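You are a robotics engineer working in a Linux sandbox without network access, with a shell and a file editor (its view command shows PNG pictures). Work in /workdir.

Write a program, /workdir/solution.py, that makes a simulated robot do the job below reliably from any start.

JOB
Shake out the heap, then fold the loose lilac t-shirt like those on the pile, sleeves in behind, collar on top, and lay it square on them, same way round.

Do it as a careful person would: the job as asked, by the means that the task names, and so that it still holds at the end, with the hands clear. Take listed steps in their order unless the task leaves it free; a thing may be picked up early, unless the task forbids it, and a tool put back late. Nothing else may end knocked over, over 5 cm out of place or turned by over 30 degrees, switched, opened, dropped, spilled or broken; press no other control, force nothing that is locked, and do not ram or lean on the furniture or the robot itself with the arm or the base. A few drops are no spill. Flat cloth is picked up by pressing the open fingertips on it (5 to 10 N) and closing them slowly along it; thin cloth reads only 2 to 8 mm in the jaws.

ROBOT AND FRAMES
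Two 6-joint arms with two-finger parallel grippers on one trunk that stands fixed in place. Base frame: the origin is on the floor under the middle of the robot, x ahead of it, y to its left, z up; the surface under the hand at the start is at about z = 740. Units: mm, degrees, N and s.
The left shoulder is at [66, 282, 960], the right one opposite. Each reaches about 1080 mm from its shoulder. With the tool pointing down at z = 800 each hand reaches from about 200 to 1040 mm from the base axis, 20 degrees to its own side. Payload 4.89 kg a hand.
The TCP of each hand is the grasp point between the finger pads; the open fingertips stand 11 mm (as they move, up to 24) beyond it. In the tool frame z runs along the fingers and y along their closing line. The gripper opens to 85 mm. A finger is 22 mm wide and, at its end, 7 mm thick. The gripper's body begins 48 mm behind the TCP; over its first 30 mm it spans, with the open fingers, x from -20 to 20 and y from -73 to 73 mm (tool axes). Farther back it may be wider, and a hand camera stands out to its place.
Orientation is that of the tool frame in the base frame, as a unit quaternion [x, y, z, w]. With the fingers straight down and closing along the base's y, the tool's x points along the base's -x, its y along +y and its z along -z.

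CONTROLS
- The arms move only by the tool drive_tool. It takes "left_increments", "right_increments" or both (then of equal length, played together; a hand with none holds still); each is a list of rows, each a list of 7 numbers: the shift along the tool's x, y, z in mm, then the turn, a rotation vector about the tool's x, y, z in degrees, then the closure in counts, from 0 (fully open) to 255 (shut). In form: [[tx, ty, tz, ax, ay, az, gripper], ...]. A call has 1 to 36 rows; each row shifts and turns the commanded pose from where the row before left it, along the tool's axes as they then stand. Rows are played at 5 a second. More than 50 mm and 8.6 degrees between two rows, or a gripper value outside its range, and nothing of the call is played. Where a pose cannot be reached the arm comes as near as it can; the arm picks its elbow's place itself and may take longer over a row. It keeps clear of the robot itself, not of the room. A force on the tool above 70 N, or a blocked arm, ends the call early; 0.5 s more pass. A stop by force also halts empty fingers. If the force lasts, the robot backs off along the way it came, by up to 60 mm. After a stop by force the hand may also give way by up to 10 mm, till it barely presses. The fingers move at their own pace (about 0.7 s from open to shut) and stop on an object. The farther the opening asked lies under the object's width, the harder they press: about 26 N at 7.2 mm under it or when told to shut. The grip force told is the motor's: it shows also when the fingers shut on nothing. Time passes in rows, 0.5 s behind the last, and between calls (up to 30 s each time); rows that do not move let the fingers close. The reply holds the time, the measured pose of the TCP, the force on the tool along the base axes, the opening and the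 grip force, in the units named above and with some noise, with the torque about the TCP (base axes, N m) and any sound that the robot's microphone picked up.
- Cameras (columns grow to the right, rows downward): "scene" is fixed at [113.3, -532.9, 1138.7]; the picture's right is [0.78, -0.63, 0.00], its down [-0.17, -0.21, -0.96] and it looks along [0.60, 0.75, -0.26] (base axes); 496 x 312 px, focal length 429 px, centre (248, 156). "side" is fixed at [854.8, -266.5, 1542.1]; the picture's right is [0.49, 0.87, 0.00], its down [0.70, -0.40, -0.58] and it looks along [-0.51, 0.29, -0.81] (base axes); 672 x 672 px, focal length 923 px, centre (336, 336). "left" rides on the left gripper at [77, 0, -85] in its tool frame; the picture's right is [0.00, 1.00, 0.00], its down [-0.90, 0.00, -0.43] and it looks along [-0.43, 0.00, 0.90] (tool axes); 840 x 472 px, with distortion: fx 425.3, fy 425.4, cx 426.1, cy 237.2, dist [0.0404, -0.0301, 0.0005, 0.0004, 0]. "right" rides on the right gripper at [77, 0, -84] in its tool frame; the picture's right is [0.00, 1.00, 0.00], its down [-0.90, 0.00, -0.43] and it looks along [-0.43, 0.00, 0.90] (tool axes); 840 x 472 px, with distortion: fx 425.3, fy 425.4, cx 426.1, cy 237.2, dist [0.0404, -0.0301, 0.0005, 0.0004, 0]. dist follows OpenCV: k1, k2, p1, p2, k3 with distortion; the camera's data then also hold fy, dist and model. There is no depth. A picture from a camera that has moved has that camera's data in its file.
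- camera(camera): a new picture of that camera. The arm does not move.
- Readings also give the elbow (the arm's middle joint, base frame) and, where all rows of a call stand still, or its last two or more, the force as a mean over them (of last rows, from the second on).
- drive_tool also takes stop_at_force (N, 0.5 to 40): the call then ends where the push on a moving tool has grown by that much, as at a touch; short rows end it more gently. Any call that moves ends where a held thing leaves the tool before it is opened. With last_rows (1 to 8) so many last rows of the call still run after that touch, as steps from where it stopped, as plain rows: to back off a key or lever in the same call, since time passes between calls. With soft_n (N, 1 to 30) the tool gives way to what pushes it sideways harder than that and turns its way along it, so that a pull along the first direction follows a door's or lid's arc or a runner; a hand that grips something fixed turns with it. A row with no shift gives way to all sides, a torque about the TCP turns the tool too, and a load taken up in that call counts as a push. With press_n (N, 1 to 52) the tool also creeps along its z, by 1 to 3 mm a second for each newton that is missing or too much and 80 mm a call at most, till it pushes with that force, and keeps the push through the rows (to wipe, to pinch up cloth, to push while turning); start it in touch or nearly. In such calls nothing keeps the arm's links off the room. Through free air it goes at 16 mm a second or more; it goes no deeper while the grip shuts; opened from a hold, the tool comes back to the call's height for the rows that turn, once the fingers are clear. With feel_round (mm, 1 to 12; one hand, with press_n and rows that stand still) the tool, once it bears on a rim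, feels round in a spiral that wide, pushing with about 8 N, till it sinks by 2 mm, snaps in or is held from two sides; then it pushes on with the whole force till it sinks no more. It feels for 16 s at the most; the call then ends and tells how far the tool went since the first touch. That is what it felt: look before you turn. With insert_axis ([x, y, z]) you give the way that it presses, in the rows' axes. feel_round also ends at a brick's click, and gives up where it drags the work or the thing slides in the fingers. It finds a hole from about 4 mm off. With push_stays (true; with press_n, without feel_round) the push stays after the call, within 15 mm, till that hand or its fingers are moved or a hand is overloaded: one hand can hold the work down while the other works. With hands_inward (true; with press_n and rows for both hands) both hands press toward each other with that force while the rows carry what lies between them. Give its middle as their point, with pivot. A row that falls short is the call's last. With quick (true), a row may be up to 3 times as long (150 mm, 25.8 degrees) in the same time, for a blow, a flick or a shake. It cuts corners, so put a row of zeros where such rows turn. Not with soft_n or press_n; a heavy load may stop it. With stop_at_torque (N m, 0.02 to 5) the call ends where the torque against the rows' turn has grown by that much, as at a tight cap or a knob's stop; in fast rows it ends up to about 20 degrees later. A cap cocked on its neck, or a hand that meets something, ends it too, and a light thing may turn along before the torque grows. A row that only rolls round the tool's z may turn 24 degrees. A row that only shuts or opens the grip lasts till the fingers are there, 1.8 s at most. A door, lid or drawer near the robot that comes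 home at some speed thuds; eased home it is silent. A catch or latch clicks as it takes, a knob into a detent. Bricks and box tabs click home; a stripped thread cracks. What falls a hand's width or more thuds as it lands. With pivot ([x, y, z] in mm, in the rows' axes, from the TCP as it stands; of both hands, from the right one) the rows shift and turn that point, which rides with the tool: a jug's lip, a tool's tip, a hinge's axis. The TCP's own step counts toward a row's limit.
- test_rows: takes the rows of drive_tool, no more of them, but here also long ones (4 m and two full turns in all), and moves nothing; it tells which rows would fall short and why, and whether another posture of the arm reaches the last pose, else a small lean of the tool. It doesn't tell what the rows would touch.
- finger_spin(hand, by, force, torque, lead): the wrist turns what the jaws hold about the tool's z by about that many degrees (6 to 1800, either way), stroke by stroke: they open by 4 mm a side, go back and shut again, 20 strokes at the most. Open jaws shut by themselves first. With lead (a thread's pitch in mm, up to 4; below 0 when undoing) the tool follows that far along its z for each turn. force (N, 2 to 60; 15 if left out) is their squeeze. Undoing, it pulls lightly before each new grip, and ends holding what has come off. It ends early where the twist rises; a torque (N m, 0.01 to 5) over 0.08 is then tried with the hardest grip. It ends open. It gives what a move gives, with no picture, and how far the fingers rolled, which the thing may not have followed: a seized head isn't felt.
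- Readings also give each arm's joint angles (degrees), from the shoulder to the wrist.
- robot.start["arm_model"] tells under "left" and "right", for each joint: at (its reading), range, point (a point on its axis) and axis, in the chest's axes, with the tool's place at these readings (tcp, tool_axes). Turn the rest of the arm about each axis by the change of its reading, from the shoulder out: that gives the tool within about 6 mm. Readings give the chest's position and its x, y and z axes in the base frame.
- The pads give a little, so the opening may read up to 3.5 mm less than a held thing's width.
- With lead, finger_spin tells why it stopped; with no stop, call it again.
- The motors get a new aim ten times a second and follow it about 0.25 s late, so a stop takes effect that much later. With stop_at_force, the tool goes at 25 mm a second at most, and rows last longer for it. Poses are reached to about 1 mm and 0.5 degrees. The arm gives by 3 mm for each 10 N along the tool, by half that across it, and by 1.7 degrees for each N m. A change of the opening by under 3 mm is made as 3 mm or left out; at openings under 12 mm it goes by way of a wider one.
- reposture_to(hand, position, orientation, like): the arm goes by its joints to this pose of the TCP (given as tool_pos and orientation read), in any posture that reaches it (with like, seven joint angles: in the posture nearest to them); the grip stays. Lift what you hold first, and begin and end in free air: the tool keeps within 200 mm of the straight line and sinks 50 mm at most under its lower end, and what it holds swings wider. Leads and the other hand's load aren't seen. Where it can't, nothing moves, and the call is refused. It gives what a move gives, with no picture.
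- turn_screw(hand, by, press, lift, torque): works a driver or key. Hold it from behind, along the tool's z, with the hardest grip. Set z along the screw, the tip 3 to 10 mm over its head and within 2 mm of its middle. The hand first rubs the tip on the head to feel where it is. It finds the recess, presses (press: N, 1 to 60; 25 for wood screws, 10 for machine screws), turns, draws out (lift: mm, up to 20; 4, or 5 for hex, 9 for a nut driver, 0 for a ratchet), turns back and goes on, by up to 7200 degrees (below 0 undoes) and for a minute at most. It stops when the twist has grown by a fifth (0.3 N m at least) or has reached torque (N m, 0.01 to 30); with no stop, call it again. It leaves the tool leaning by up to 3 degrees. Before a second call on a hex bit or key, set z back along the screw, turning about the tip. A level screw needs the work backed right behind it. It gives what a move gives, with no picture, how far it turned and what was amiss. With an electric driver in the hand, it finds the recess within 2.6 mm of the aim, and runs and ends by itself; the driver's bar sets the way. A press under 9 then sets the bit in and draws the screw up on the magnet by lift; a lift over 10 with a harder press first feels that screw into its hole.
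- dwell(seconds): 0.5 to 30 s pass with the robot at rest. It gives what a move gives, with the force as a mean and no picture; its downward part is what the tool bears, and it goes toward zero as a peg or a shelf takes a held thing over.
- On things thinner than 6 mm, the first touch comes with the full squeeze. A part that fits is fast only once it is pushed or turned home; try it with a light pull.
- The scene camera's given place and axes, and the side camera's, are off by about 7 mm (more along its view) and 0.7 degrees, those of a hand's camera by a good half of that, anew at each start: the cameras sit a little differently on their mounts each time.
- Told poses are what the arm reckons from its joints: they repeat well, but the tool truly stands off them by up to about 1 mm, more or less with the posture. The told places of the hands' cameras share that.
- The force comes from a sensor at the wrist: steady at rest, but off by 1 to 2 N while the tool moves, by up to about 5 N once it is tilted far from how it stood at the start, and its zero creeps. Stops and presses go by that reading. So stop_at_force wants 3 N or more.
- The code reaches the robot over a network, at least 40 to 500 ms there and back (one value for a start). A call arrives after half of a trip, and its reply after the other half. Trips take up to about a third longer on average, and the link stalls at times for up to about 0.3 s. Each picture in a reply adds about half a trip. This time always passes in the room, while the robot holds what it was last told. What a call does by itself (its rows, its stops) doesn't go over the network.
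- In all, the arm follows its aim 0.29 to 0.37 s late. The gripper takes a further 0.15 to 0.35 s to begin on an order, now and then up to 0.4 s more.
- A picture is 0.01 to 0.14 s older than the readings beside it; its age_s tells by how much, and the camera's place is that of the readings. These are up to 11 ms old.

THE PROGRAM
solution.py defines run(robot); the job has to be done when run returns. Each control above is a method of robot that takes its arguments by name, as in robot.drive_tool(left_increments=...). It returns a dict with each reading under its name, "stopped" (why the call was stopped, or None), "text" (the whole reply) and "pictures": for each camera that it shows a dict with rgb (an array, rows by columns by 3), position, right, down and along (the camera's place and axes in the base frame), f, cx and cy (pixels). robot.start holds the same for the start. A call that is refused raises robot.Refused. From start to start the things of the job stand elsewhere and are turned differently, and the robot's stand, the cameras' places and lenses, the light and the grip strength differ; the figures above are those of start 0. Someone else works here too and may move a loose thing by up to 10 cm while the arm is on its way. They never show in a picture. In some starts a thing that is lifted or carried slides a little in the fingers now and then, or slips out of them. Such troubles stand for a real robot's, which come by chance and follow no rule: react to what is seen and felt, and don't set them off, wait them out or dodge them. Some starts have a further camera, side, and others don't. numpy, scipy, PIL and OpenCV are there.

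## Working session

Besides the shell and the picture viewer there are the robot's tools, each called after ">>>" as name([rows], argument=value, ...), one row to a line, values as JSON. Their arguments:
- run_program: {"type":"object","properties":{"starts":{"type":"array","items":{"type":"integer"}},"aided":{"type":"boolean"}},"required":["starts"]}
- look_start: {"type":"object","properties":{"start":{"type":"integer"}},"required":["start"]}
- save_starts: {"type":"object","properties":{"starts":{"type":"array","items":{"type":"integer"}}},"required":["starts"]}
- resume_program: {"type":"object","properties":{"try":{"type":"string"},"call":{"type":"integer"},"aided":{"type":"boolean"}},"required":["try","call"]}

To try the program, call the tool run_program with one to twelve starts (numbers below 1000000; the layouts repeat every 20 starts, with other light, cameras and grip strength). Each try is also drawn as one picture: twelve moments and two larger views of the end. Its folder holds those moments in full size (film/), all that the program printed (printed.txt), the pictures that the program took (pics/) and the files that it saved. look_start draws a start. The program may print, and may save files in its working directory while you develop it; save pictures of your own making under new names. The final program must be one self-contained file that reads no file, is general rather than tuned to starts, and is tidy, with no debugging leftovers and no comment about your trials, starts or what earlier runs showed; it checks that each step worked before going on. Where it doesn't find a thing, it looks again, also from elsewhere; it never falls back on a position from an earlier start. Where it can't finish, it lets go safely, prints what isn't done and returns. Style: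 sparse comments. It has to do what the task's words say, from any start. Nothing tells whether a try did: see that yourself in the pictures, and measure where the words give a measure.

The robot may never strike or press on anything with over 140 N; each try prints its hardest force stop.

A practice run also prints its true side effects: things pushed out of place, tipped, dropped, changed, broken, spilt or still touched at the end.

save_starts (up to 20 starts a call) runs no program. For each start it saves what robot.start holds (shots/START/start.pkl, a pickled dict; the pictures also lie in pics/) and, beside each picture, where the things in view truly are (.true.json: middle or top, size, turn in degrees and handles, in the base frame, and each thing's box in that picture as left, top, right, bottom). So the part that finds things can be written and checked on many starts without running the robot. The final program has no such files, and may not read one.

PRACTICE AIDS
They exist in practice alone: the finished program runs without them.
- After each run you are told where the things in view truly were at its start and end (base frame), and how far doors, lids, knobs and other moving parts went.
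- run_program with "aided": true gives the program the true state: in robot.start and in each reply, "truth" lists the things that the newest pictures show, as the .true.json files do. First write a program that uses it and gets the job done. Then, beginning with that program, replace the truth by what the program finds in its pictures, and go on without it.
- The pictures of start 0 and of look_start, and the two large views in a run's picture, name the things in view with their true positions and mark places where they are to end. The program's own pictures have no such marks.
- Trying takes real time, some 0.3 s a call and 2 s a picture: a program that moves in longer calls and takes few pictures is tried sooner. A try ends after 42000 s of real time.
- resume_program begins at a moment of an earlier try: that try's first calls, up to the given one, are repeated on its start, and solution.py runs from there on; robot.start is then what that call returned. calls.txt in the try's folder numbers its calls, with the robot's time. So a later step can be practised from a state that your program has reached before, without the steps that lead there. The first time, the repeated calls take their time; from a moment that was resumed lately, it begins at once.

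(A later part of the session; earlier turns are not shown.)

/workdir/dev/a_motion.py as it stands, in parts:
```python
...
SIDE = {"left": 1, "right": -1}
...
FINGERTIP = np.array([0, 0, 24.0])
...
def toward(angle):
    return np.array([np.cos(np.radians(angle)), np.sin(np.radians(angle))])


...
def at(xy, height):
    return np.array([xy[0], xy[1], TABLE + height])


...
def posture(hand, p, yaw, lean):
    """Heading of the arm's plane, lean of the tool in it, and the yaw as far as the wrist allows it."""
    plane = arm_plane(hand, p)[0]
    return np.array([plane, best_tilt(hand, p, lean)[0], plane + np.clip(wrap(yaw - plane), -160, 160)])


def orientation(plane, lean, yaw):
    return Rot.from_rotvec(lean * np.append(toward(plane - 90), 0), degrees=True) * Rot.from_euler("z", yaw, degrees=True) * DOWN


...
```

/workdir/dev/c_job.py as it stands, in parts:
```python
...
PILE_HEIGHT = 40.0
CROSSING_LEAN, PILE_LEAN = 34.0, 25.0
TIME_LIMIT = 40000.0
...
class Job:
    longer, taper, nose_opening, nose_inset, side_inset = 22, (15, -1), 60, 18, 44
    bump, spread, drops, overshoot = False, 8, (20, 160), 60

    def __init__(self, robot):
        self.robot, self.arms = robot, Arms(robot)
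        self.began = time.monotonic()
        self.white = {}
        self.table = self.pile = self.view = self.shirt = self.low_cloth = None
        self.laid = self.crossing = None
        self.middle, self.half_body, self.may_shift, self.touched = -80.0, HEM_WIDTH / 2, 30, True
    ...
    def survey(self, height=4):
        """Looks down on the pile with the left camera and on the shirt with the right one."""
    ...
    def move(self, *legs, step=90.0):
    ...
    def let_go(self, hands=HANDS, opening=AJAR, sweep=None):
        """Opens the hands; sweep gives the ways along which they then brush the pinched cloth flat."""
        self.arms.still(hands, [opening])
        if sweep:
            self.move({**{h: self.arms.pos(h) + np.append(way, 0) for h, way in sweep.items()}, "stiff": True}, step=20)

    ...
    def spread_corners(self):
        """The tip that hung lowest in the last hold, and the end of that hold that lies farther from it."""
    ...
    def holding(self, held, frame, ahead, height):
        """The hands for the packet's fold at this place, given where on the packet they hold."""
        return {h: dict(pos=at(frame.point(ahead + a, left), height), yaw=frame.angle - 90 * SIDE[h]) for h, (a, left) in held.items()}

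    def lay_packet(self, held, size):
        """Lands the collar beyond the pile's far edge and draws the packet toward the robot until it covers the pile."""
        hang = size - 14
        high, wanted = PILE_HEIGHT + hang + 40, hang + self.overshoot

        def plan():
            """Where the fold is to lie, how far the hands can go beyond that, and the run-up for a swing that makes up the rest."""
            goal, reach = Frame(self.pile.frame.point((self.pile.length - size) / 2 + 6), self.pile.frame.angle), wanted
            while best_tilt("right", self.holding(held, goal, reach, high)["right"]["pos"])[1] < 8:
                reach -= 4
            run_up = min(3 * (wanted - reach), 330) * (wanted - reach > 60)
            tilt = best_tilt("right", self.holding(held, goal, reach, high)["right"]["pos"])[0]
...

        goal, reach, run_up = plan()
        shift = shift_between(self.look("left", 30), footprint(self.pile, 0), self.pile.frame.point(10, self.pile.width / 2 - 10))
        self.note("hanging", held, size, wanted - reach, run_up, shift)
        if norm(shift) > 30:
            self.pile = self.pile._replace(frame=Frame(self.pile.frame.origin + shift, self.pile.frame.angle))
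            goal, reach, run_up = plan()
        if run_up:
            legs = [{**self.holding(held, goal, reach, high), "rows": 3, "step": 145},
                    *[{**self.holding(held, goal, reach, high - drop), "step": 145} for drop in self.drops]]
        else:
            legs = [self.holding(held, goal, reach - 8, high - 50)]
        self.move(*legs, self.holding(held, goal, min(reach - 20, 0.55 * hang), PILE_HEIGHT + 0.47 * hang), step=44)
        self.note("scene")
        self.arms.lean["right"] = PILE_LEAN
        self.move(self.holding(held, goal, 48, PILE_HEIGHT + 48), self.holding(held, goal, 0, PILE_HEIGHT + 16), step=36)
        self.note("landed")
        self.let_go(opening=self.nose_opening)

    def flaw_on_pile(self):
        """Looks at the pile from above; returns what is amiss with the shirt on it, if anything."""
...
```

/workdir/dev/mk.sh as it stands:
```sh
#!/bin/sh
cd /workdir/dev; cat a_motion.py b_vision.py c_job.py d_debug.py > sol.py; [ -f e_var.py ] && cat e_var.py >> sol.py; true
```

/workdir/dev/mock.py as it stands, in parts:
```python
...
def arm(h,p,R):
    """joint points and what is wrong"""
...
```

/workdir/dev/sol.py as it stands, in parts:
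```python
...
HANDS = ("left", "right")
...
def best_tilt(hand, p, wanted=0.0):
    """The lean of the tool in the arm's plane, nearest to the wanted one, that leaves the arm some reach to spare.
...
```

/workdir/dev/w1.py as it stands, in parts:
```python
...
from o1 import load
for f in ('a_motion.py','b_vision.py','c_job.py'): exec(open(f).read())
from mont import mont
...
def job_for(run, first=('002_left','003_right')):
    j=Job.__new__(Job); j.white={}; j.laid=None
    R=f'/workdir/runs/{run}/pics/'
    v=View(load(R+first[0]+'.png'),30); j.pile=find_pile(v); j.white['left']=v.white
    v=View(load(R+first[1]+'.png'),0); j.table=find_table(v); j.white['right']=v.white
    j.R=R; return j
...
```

>>> run_program(starts=[0,8,5,11,13,17], aided=true)

```text
start 0: the program ran to its end; ended at 12 s after 20 calls; force stops 0; side effects: none; picture: runs/017_start0/film.png
truly, at the start (base frame, mm): lilac t-shirt middle [500.0, 52.0, 784.0], its own corners (two of the hem, then the upper outer ends) [[406.0, 44.0, 744.0], [510.0, 71.0, 742.0], [419.0, -73.0, 752.0], [431.0, 112.0, 741.0]], the middle of its top edge [609.0, 21.0, 745.0], 12% lying open; folded lilac t-shirt middle [497.0, 445.0, 769.0], turned -93.0 degrees; folded lilac t-shirt middle [513.0, 444.0, 749.0], turned -96.0 degrees
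truly, at the end (base frame, mm): lilac t-shirt middle [500.0, 52.0, 784.0], its own corners (two of the hem, then the upper outer ends) [[406.0, 44.0, 744.0], [510.0, 71.0, 742.0], [419.0, -73.0, 752.0], [431.0, 112.0, 741.0]], the middle of its top edge [609.0, 21.0, 745.0], 12% lying open; folded lilac t-shirt middle [497.0, 445.0, 769.0], turned -93.0 degrees; folded lilac t-shirt middle [513.0, 444.0, 749.0], turned -96.0 degrees
6 t4 r18 survey
goal [316. 458.] -4
left hand would fall short: row 16 (row 16: the arm would meet the other arm; short by 5.0 mm and 1.0 degrees; another posture of the arm reaches the last pose)
right hand would fall short: row 14, 15, 16 (row 14: the arm would meet the other arm; short by 5.0 mm and 0.0 degrees; no clear posture reaches the last pose from here; it does with the tool turned by [1.0, 15.0, 0.0] degrees about the ba
lean 0 [(-30, 'the arm would meet the'), (-18, 'the arm would meet the')]
lean 12 ['ok', (-12, 'the arm would meet the')]
lean 18 ['ok', 'ok']
lean 25 [(-18, 'the arm would meet the'), (-6, 'the arm would meet the')]
lean 33 [(-30, 'the arm would meet the'), (-6, 'the arm would meet the')]
lean 42 [(-30, 'the arm would meet the'), 'ok']

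start 8: the program ran to its end; ended at 10 s after 20 calls; force stops 0; side effects: none; picture: runs/017_start8/film.png
truly, at the start (base frame, mm): lilac t-shirt middle [500.0, 53.0, 784.0], its own corners (two of the hem, then the upper outer ends) [[406.0, 45.0, 744.0], [510.0, 71.0, 742.0], [419.0, -73.0, 752.0], [431.0, 112.0, 741.0]], the middle of its top edge [609.0, 21.0, 745.0], 12% lying open; folded lilac t-shirt middle [490.0, 422.0, 769.0], turned -95.0 degrees; folded lilac t-shirt middle [507.0, 419.0, 749.0], turned -98.0 degrees
truly, at the end (base frame, mm): lilac t-shirt middle [500.0, 53.0, 784.0], its own corners (two of the hem, then the upper outer ends) [[406.0, 45.0, 744.0], [510.0, 71.0, 742.0], [419.0, -73.0, 752.0], [431.0, 112.0, 741.0]], the middle of its top edge [609.0, 21.0, 745.0], 12% lying open; folded lilac t-shirt middle [490.0, 422.0, 769.0], turned -95.0 degrees; folded lilac t-shirt middle [507.0, 419.0, 749.0], turned -98.0 degrees
6 t4 r17 survey
goal [311. 443.] -6
every row is in reach
lean 0 ['ok', 'ok']
lean 12 [(-24, 'the arm would meet the'), 'ok']
lean 18 [(-18, 'the arm would meet the'), (-6, 'the arm would meet the')]
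lean 25 ['ok', (0, 'the arm would meet the')]
lean 33 [(-30, 'the arm would meet the'), 'ok']
lean 42 ['ok', (-6, 'the arm would meet the')]

start 5: the program ran to its end; ended at 18 s after 20 calls; force stops 0; side effects: none; picture: runs/017_start5/film.png
truly, at the start (base frame, mm): lilac t-shirt middle [500.0, 52.0, 784.0], its own corners (two of the hem, then the upper outer ends) [[406.0, 44.0, 744.0], [510.0, 71.0, 742.0], [419.0, -73.0, 752.0], [431.0, 112.0, 741.0]], the middle of its top edge [609.0, 21.0, 745.0], 12% lying open; folded lilac t-shirt middle [484.0, 405.0, 769.0], turned -85.0 degrees; folded lilac t-shirt middle [499.0, 415.0, 749.0], turned -88.0 degrees
truly, at the end (base frame, mm): lilac t-shirt middle [500.0, 52.0, 784.0], its own corners (two of the hem, then the upper outer ends) [[406.0, 44.0, 744.0], [510.0, 71.0, 742.0], [419.0, -73.0, 752.0], [431.0, 112.0, 741.0]], the middle of its top edge [609.0, 21.0, 745.0], 12% lying open; folded lilac t-shirt middle [484.0, 405.0, 769.0], turned -85.0 degrees; folded lilac t-shirt middle [499.0, 415.0, 749.0], turned -88.0 degrees
6 t5 r21 survey
goal [297. 390.] 4
right hand would fall short: row 17, 18, 19 (row 17: the arm would meet the other arm; short by 8.0 mm and 0.0 degrees; another posture of the arm reaches the last pose)
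lean 0 [(-48, 'the arm would meet the'), (-24, 'the arm would meet the')]
lean 12 ['ok', (-30, 'the arm would meet the')]
lean 18 ['ok', (-42, 'the arm would meet the')]
lean 25 [(-60, 'the arm would meet the'), 'ok']
lean 33 ['ok', (-54, 'the arm would meet the')]
lean 42 ['ok', 'ok']

start 11: the program ran to its end; ended at 20 s after 20 calls; force stops 0; side effects: none; picture: runs/017_start11/film.png
truly, at the start (base frame, mm): lilac t-shirt middle [500.0, 53.0, 784.0], its own corners (two of the hem, then the upper outer ends) [[406.0, 45.0, 744.0], [510.0, 71.0, 742.0], [419.0, -73.0, 752.0], [431.0, 112.0, 741.0]], the middle of its top edge [609.0, 21.0, 745.0], 12% lying open; folded lilac t-shirt middle [505.0, 368.0, 769.0], turned -93.0 degrees; folded lilac t-shirt middle [522.0, 367.0, 749.0], turned -96.0 degrees
truly, at the end (base frame, mm): lilac t-shirt middle [500.0, 53.0, 784.0], its own corners (two of the hem, then the upper outer ends) [[406.0, 45.0, 744.0], [510.0, 71.0, 742.0], [419.0, -73.0, 752.0], [431.0, 112.0, 741.0]], the middle of its top edge [609.0, 21.0, 745.0], 12% lying open; folded lilac t-shirt middle [505.0, 368.0, 769.0], turned -93.0 degrees; folded lilac t-shirt middle [522.0, 367.0, 749.0], turned -96.0 degrees
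6 t6 r25 survey
goal [326. 384.] -4
right hand would fall short: row 19 (row 19: the arm would meet the other arm; short by 4.0 mm and 0.0 degrees; another posture of the arm reaches the last pose)
lean 0 [(-60, 'the arm would meet the'), 'ok']
lean 12 ['ok', 'ok']
lean 18 ['ok', 'ok']
lean 25 ['ok', (-54, 'the arm would meet the')]
lean 33 ['ok', 'ok']
lean 42 ['ok', 'ok']

start 13: the program ran to its end; ended at 15 s after 20 calls; force stops 0; side effects: none; picture: runs/017_start13/film.png
truly, at the start (base frame, mm): lilac t-shirt middle [500.0, 52.0, 784.0], its own corners (two of the hem, then the upper outer ends) [[406.0, 44.0, 744.0], [510.0, 71.0, 742.0], [419.0, -73.0, 752.0], [431.0, 112.0, 741.0]], the middle of its top edge [609.0, 21.0, 745.0], 12% lying open; folded lilac t-shirt middle [513.0, 499.0, 769.0], turned -90.0 degrees; folded lilac t-shirt middle [530.0, 503.0, 749.0], turned -92.0 degrees
truly, at the end (base frame, mm): lilac t-shirt middle [500.0, 52.0, 784.0], its own corners (two of the hem, then the upper outer ends) [[406.0, 44.0, 744.0], [510.0, 71.0, 742.0], [419.0, -73.0, 752.0], [431.0, 112.0, 741.0]], the middle of its top edge [609.0, 21.0, 745.0], 12% lying open; folded lilac t-shirt middle [513.0, 499.0, 769.0], turned -90.0 degrees; folded lilac t-shirt middle [530.0, 503.0, 749.0], turned -92.0 degrees
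6 t6 r22 survey
goal [333. 502.] 0
left hand would fall short: row 16 (row 16: the arm would meet the other arm; short by 5.0 mm and 0.0 degrees; another posture of the arm reaches the last pose)
right hand would fall short: row 14, 15, 16 (row 14: the arm would meet the other arm; short by 6.0 mm and 0.0 degrees; no clear posture reaches the last pose from here; it does with the tool turned by [11.0, 11.0, 0.0] degrees about the b
lean 0 [(-30, 'the arm would meet the'), 'ok']
lean 12 [(-18, 'the arm would meet the'), (-30, 'the arm would meet the')]
lean 18 [(-18, 'the arm would meet the'), 'ok']
lean 25 [(-18, 'the arm would meet the'), (-24, 'the arm would meet the')]
lean 33 [(-18, 'the arm would meet the'), 'ok']
lean 42 [(-24, 'the arm would meet the'), (-18, 'the arm would meet the')]

start 17: the program ran to its end; ended at 14 s after 20 calls; force stops 0; side effects: none; picture: runs/017_start17/film.png
truly, at the start (base frame, mm): lilac t-shirt middle [550.0, 52.0, 784.0], its own corners (two of the hem, then the upper outer ends) [[456.0, 44.0, 744.0], [560.0, 71.0, 742.0], [469.0, -73.0, 752.0], [481.0, 112.0, 741.0]], the middle of its top edge [659.0, 21.0, 745.0], 12% lying open; folded lilac t-shirt middle [541.0, 475.0, 769.0], turned -92.0 degrees; folded lilac t-shirt middle [558.0, 476.0, 749.0], turned -95.0 degrees
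truly, at the end (base frame, mm): lilac t-shirt middle [550.0, 52.0, 784.0], its own corners (two of the hem, then the upper outer ends) [[456.0, 44.0, 744.0], [560.0, 71.0, 742.0], [469.0, -73.0, 752.0], [481.0, 112.0, 741.0]], the middle of its top edge [659.0, 21.0, 745.0], 12% lying open; folded lilac t-shirt middle [541.0, 475.0, 769.0], turned -92.0 degrees; folded lilac t-shirt middle [558.0, 476.0, 749.0], turned -95.0 degrees
6 t4 r19 survey
goal [353. 485.] -3
right hand would fall short: row 18 (row 18: the arm would meet the other arm; short by 6.0 mm and 0.0 degrees; another posture of the arm reaches the last pose)
lean 0 [(-54, 'the arm would meet the'), 'ok']
lean 12 [(-48, 'the arm would meet the'), (-48, 'the arm would meet the')]
lean 18 [(-48, 'the arm would meet the'), (-42, 'the arm would meet the')]
lean 25 [(-42, 'the arm would meet the'), (-42, 'the arm would meet the')]
lean 33 [(-42, 'the arm would meet the'), 'ok']
lean 42 [(-54, 'the arm would meet the'), 'ok']
```

```bash
cd /workdir/dev; sed -n 11,26p mock.py; cat > r4.py <<'E'
exec(open('a_motion.py').read())
import mock
np.set_printoptions(linewidth=200,suppress=True)
def q(h,p,yaw,lean):
    r=orientation(*posture(h,p,yaw,lean)); P,bad=mock.arm(h,p-r.apply(FINGERTIP),r.as_matrix()); return P['q'] if P else np.full(6,np.nan)
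for nm,l,r,ang,endr in (('7',(368,629),(373,434),1.5,620),('16',(430,537),(451,339),7,759),('2',(408,510),(447,317),12,690)):
    u=toward(ang)
    for h,s in (('right',r),('left',l)):
        way=[(0,435),(110,435),(220,435),(330,435),(330,415),(330,275),((endr-r[0])/u[0],207)]
        Q=np.array([q(h,at(np.array(s)+d*u,z),ang-90*SIDE[h],78*(h=='right')) for d,z in way])
        print(nm,h,np.abs(np.diff(Q,axis=0)).max(1).round(),np.abs(np.diff(Q,axis=0)).argmax(1))
E
python3 r4.py
```

```text
def arm(h,p,R):
    """joint points and what is wrong"""
    b=np.array([60,420*SIDE[h],960.]); z=R[:,2]; w=p-242*z; d=w-b; r=np.hypot(*d[:2])
    if r<140: return None,'too near'
    a=np.arctan2(d[1],d[0])+SIDE[h]*np.arcsin(127/r); u=np.array([np.cos(a),np.sin(a),0]); n=np.array([-u[1],u[0],0])
    e=np.cross(z,n); s=np.linalg.norm(e)
    if s<0.2: return None,'wrist singular'
    e/=s; w2=w-100*e; w1=w2+SIDE[h]*127*n; x,y=(w1-b)@u,w1[2]-960; D=np.hypot(x,y)
    if D>816: return None,'joint 3 at its end by %.0f'%(D-816)
    if D<120: return None,'joint 3 folded'
    t=np.arctan2(y,x)+np.arccos((425**2+D*D-392**2)/(2*425*D)); el=b+425*(np.cos(t)*u+[0,0,np.sin(t)])
    q6=np.degrees(np.arctan2(np.cross(-e,R[:,0])@z,-e@R[:,0]))
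    P=dict(b=b,el=el,w1=w1,w2=w2,w=w,p=p,cam=p+R@[77,0,-85],n=n,R=R,q=np.array([np.degrees(a),90-np.degrees(t),np.degrees(np.arccos((D*D-425**2-392**2)/(2*425*392))),q6]))
    if abs(q6)>171: return P,'joint 6 at its end'
    if np.hypot(*d[:2])<268 and w[2]<1150: return P,"the arm would meet the robot's body"
    return P,None
7 right [11. 16. 30.  3.  9. 19.] [2 2 2 2 2 2]
7 left [13. 15. 21.  4. 21. 21.] [1 2 2 2 2 2]
16 right [14. 19. 35.  3.  9.  6.] [2 2 2 2 2 2]
16 left [15. 18. 27.  5. 23. 11.] [1 2 2 2 2 2]
2 right [15. 20. 36.  3.  9. 24.] [2 2 2 2 2 2]
2 left [15. 16. 24.  4. 22. 22.] [1 2 2 2 2 2]
```

```bash
cd /workdir/dev; python3 - <<'E'
s=open('c_job.py').read()
s=s.replace("""            legs = [{**self.holding(held, goal, reach, high), "rows": 3, "step": 145},
                    *[{**self.holding(held, goal, reach, high - drop), "step": 145} for drop in self.drops]]
""","""            legs = [{**self.holding(held, goal, reach - share * run_up, high - drop), "step": 145}
                    for share, drop in ((0.6, 0), (0.2, 0), (0, 0), (0, 20), (0, 160))]
""")
s=s.replace("bump, spread, drops, overshoot = False, 8, (20, 160), 60","bump, spread, overshoot = False, 8, 60")
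s=s.replace("PILE_HEIGHT + hang + 40, hang + self.overshoot","PILE_HEIGHT + hang + 34, hang + self.overshoot")
s=s.replace("34.0, 25.0","34.0, 22.0")
s=s.replace("""        self.let_go(opening=self.nose_opening)
""","""        self.let_go(opening=self.nose_opening)
        self.move(self.holding(held, goal, 8, PILE_HEIGHT + 55), self.holding(held, goal, 90, PILE_HEIGHT + 140))
""")
open('c_job.py','w').write(s)
E
./mk.sh; cat > w3.py <<'E'
from w1 import *
for run,l,r,laid in (('013_start7',36,37,[(410,285),(410,-465)]),('013_start7',36,37,[(390,285),(390,-465)]),('013_start12',37,38,[(390,200),(390,-540)]),('013_start5',39,40,[(355,200),(355,-545)])):
    import glob,os
    if not os.path.exists(f'/workdir/runs/{run}/pics/%03d_right.png'%r): print(sorted(os.listdir(f'/workdir/runs/{run}/pics'))[16:30]); continue
    j=job_for(run); survey(j,l,r); j.note=lambda *a:None; j.laid=[np.array(p,float) for p in laid]
    sp=j.spread_corners(); print(run,sp and [(c.tip.round().tolist(),c.inward.round(2).tolist(),round(c.angle),[round(best_tilt(h,at(c.tip+d*c.inward,0))[1]) for d in (20,30,40)]) for h,c in zip(HANDS,sp)])
E
python3 w3.py; (O=a timeout 560 python3 g1.py 5 0 > /tmp/a.log 2>&1 & O=b timeout 560 python3 g1.py 7 0 > /tmp/b.log 2>&1; wait); cut -c1-250 /tmp/a.log /tmp/b.log
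```

```text
013_start7 [([777.0, 6.0], [-0.8, -0.6], 106, [102, 106, 110]), ([334.0, -521.0], [0.49, 0.87], 68, [25, 28, 31])]
013_start7 [([777.0, 6.0], [-0.8, -0.6], 106, [102, 106, 110]), ([334.0, -521.0], [0.49, 0.87], 68, [25, 28, 31])]
013_start12 [([766.0, -71.0], [-0.78, -0.63], 109, [68, 70, 73]), ([366.0, -629.0], [-0.13, 0.99], 62, [92, 85, 79])]
013_start5 [([743.0, -65.0], [-0.85, -0.53], 110, [92, 96, 99]), ([348.0, -590.0], [-0.19, 0.98], 51, [53, 47, 40])]
pile [484. 405.] 5.0 -147.0
key 7746 None
8 t5 r2 shift left [ 6. -2.]
9 t5 r2 shift right [ 4. -4.]
12 t11 r3 closing | l [313. 72. 743.] gap 14.0 grip 0 F [ 0.3 -0.6 6.2] r [ 310. -371. 744.] gap 14.0 grip 0 F [ 0.4 -0.5 6.4]
17 t21 r11 hem hold 454 | truth [[295, -385, 742], [295, 91, 742], [805, -499, 742], [805, 205, 742]] neck [976.0, -147.0, 742.0] open 0 top 742.0
24 t34 r19 flat [258. -86.] 0 658 0.0951 [ 79. 193. 229. 229. 225. 229. 229. 231. 233. 235. 235. 239.] [ -79. -205. -275. -283. -249. -229. -229. -231. -233. -233. -235. -237.]
28 t42 r20 closing | r [399. 123. 750.] gap 14.0 grip 0 F [-0.4 0.1 7.2]
33 t54 r35 trail [ 540.6 -169.2] 665 | truth [[545, -166, 742], [615, -318, 742], [494, -282, 742], [487, -541, 992]] neck [488.0, -468.0, 839.0] open 0 top 1084.3409306493465
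40 t66 r40 closing | r [ 533. -188. 750.] gap 14.0 grip 0 F [0. 0.4 6. ]
45 t78 r55 trail [ 562.1 -141.8] 694 | truth [[525, -539, 1041], [412, -447, 742], [546, -297, 742], [508, -225, 742]] neck [547.0, -149.0, 748.0] open 0 top 1056.9895366796836
49 t85 r62 closing | l [ 556. -161. 756.] gap 14.0 grip 0 F [ 0.3 -0.2 5.7] r [ 523. -540. 1050.] gap 3.2 grip 26 F [ 0.1 -0.3 -0.8]
60 t106 r78 tip [324. 192.]
64 t114 r79 closing | r [338. 173. 752.] gap 14.0 grip 0 F [ 0.3 -0.7 6.9]
69 t126 r94 trail [ 499. -218.4] 616 | truth [[422, -245, 748], [461, -237, 742], [495, -598, 797], [510, -455, 784]] neck [527.0, -538.0, 1062.0] open 0 top 1083.9152686988634
76 t138 r98 closing | r [ 498. -238. 758.] gap 14.0 grip 0 F [ 0.5 -0.2 5.9]
81 t150 r114 trail [ 452.5 -248.6] 593 | truth [[542, -528, 973], [527, -546, 997], [307, -360, 742], [566, -277, 742]] neck [501.0, -327.0, 753.0] open 0 top 1096.205718559201
88 t162 r119 closing | r [ 463. -266. 753.] gap 14.0 grip 0 F [ 0.2 -0. 6.3]
93 t174 r135 trail [ 505.3 -279.1] 555 | truth [[475, -333, 751], [558, -328, 742], [573, -308, 742], [481, -570, 921]] neck [556.0, -512.0, 920.0] open 0 top 1073.8524063051143
97 t181 r145 closing | l [ 505. -299. 759.] gap 14.0 grip 0 F [0.7 0.5 6.2] r [ 522. -541. 1051.] gap 3.2 grip 26 F [ 0.2 0.1 -0.2]
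108 t202 r181 tip [ 352. -346.]
112 t210 r183 closing | r [ 353. -322. 752.] gap 14.0 grip 0 F [-0.5 0.7 7. ]
117 t222 r227 trail [ 525.4 -374.9] 458 | truth [[484, -412, 747], [500, -391, 765], [555, -451, 742], [503, -563, 950]] neck [524.0, -580.0, 952.0] open 0 top 1082.4656746461703
124 t234 r256 closing | r [ 524. -395. 752.] gap 14.0 grip 0 F [-0.3 0.1 6. ]
129 t247 r331 trail [ 508.9 -457.2] 381 | truth [[509, -534, 1050], [523, -536, 1054], [502, -580, 1009], [492, -476, 746]] neck [488.0, -485.0, 757.0] open 0 top 1079.6545867579132
136 t258 r372 closing | r [ 518. -475. 755.] gap 14.0 grip 0 F [-0.1 -1. 5.6]
141 t271 r475 setback the shirt is not in view | r [ 522. -540. 1050.] gap 3.2 grip 26 F [-0.9 -0.1 -1. ]
QUIT
END 5 sim 271 awake 204 real 475 warnings 0
pile [581. 535.] 2.0 -60
key 9015 None
8 t6 r2 shift left [ 4. -8.]
9 t6 r2 shift right [-2. -6.]
12 t11 r3 closing | l [365. 158. 743.] gap 14.0 grip 0 F [ 0.3 -0.3 5.8] r [ 358. -281. 743.] gap 14.0 grip 0 F [0.2 0.2 5.8]
17 t22 r11 hem hold 454 | truth [[345, -298, 742], [345, 178, 742], [855, -412, 742], [855, 292, 742]] neck [1026.0, -60.0, 742.0] open 0 top 742.0
24 t35 r19 flat [314. -13.] 0 660 0.0941 [ 80. 206. 278. 284. 250. 230. 230. 232. 234. 234. 236. 240.] [ -80. -206. -276. -266. -246. -228. -230. -232. -232. -234. -236. -238.]
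28 t42 r20 closing | r [461. 263. 744.] gap 14.0 grip 0 F [ 0. -0.1 6.8]
33 t55 r33 trail [ 655.7 -124.3] 717 | truth [[674, -123, 759], [625, -204, 797], [501, -206, 742], [582, -542, 1031]] neck [580.0, -478.0, 773.0] open 0 top 1065.6930728910972
37 t62 r41 closing | l [ 649. -143. 751.] gap 14.0 grip 0 F [ 0.5 -0. 6.4] r [ 574. -540. 1050.] gap 3.2 grip 26 F [-0.2 0.2 -0.2]
51 t87 r59 shift left [ 0. -8.]
52 t87 r59 shift right [-4. -6.]
55 t93 r60 closing | l [705. -32. 751.] gap 14.0 grip 0 F [ 0.1 -0.1 5.7] r [ 371. -418. 753.] gap 14.0 grip 0 F [0.2 0. 5.7]
69 t118 r77 shift left [ 4. -8.]
70 t118 r78 shift right [ 0. -8.]
73 t123 r78 closing | l [421. 195. 748.] gap 14.0 grip 0 F [ 0.2 -0.3 6. ] r [ 896. -324. 743.] gap 14.0 grip 0 F [-0.2 0.1 6.2]
86 t147 r94 shift left [ -4. -10.]
87 t147 r94 shift right [-4. -6.]
90 t152 r95 closing | l [ 742. -124. 750.] gap 14.0 grip 0 F [0. 0.1 6.8] r [ 376. -446. 747.] gap 14.0 grip 0 F [0.3 0.5 6.3]
106 t180 r115 shift left [-4. -4.]
107 t180 r115 shift right [0. 0.]
110 t186 r116 closing | l [885. 104. 749.] gap 14.0 grip 0 F [-0.3 0.2 6.1] r [ 370. -312. 749.] gap 14.0 grip 0 F [0.4 0. 6. ]
123 t209 r132 shift left [ 2. -4.]
124 t209 r132 shift right [-2. -2.]
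127 t215 r133 closing | l [733. -94. 752.] gap 14.0 grip 0 F [-0.4 -0.7 5.6] r [ 391. -428. 751.] gap 14.0 grip 0 F [-0. 0.4 6.3]
142 t241 r152 shift left [ -8. -12.]
143 t241 r152 shift right [-2. 2.]
146 t246 r153 closing | l [867. 54. 751.] gap 14.0 grip 0 F [-0.4 0. 5.9] r [ 414. -269. 755.] gap 14.0 grip 0 F [ 0.8 -0.1 5.8]
159 t270 r170 shift left [ 6. -10.]
160 t270 r170 shift right [-10. -10.]
163 t276 r171 closing | l [470. 199. 746.] gap 14.0 grip 0 F [-0.1 0.4 5.6] r [ 710. -168. 756.] gap 14.0 grip 0 F [-0.3 0.2 5.6]
175 t298 r188 shift left [ 2. -8.]
176 t298 r189 shift right [2. 2.]
179 t304 r190 closing | l [913. 16. 752.] gap 14.0 grip 0 F [-0. -0.1 6. ] r [ 406. -297. 754.] gap 14.0 grip 0 F [-0. -0.3 5.7]
193 t329 r210 shift left [ 4. -10.]
194 t329 r211 shift right [-8. -6.]
197 t334 r212 closing | l [393. 210. 758.] gap 14.0 grip 0 F [0.3 0.5 5.3] r [ 696. -126. 752.] gap 14.0 grip 0 F [-0.2 0.1 5.6]
205 t352 r229 setback the shirt would not lie open | l [409. 162. 776.] gap 46.0 grip 0 F [ 0.2 -0.4 -0. ] r [ 410. -342. 775.] gap 46.0 grip 0 F [ 0.4 0. -0.4]
QUIT
END 7 sim 352 awake 236 real 229 warnings 0
```

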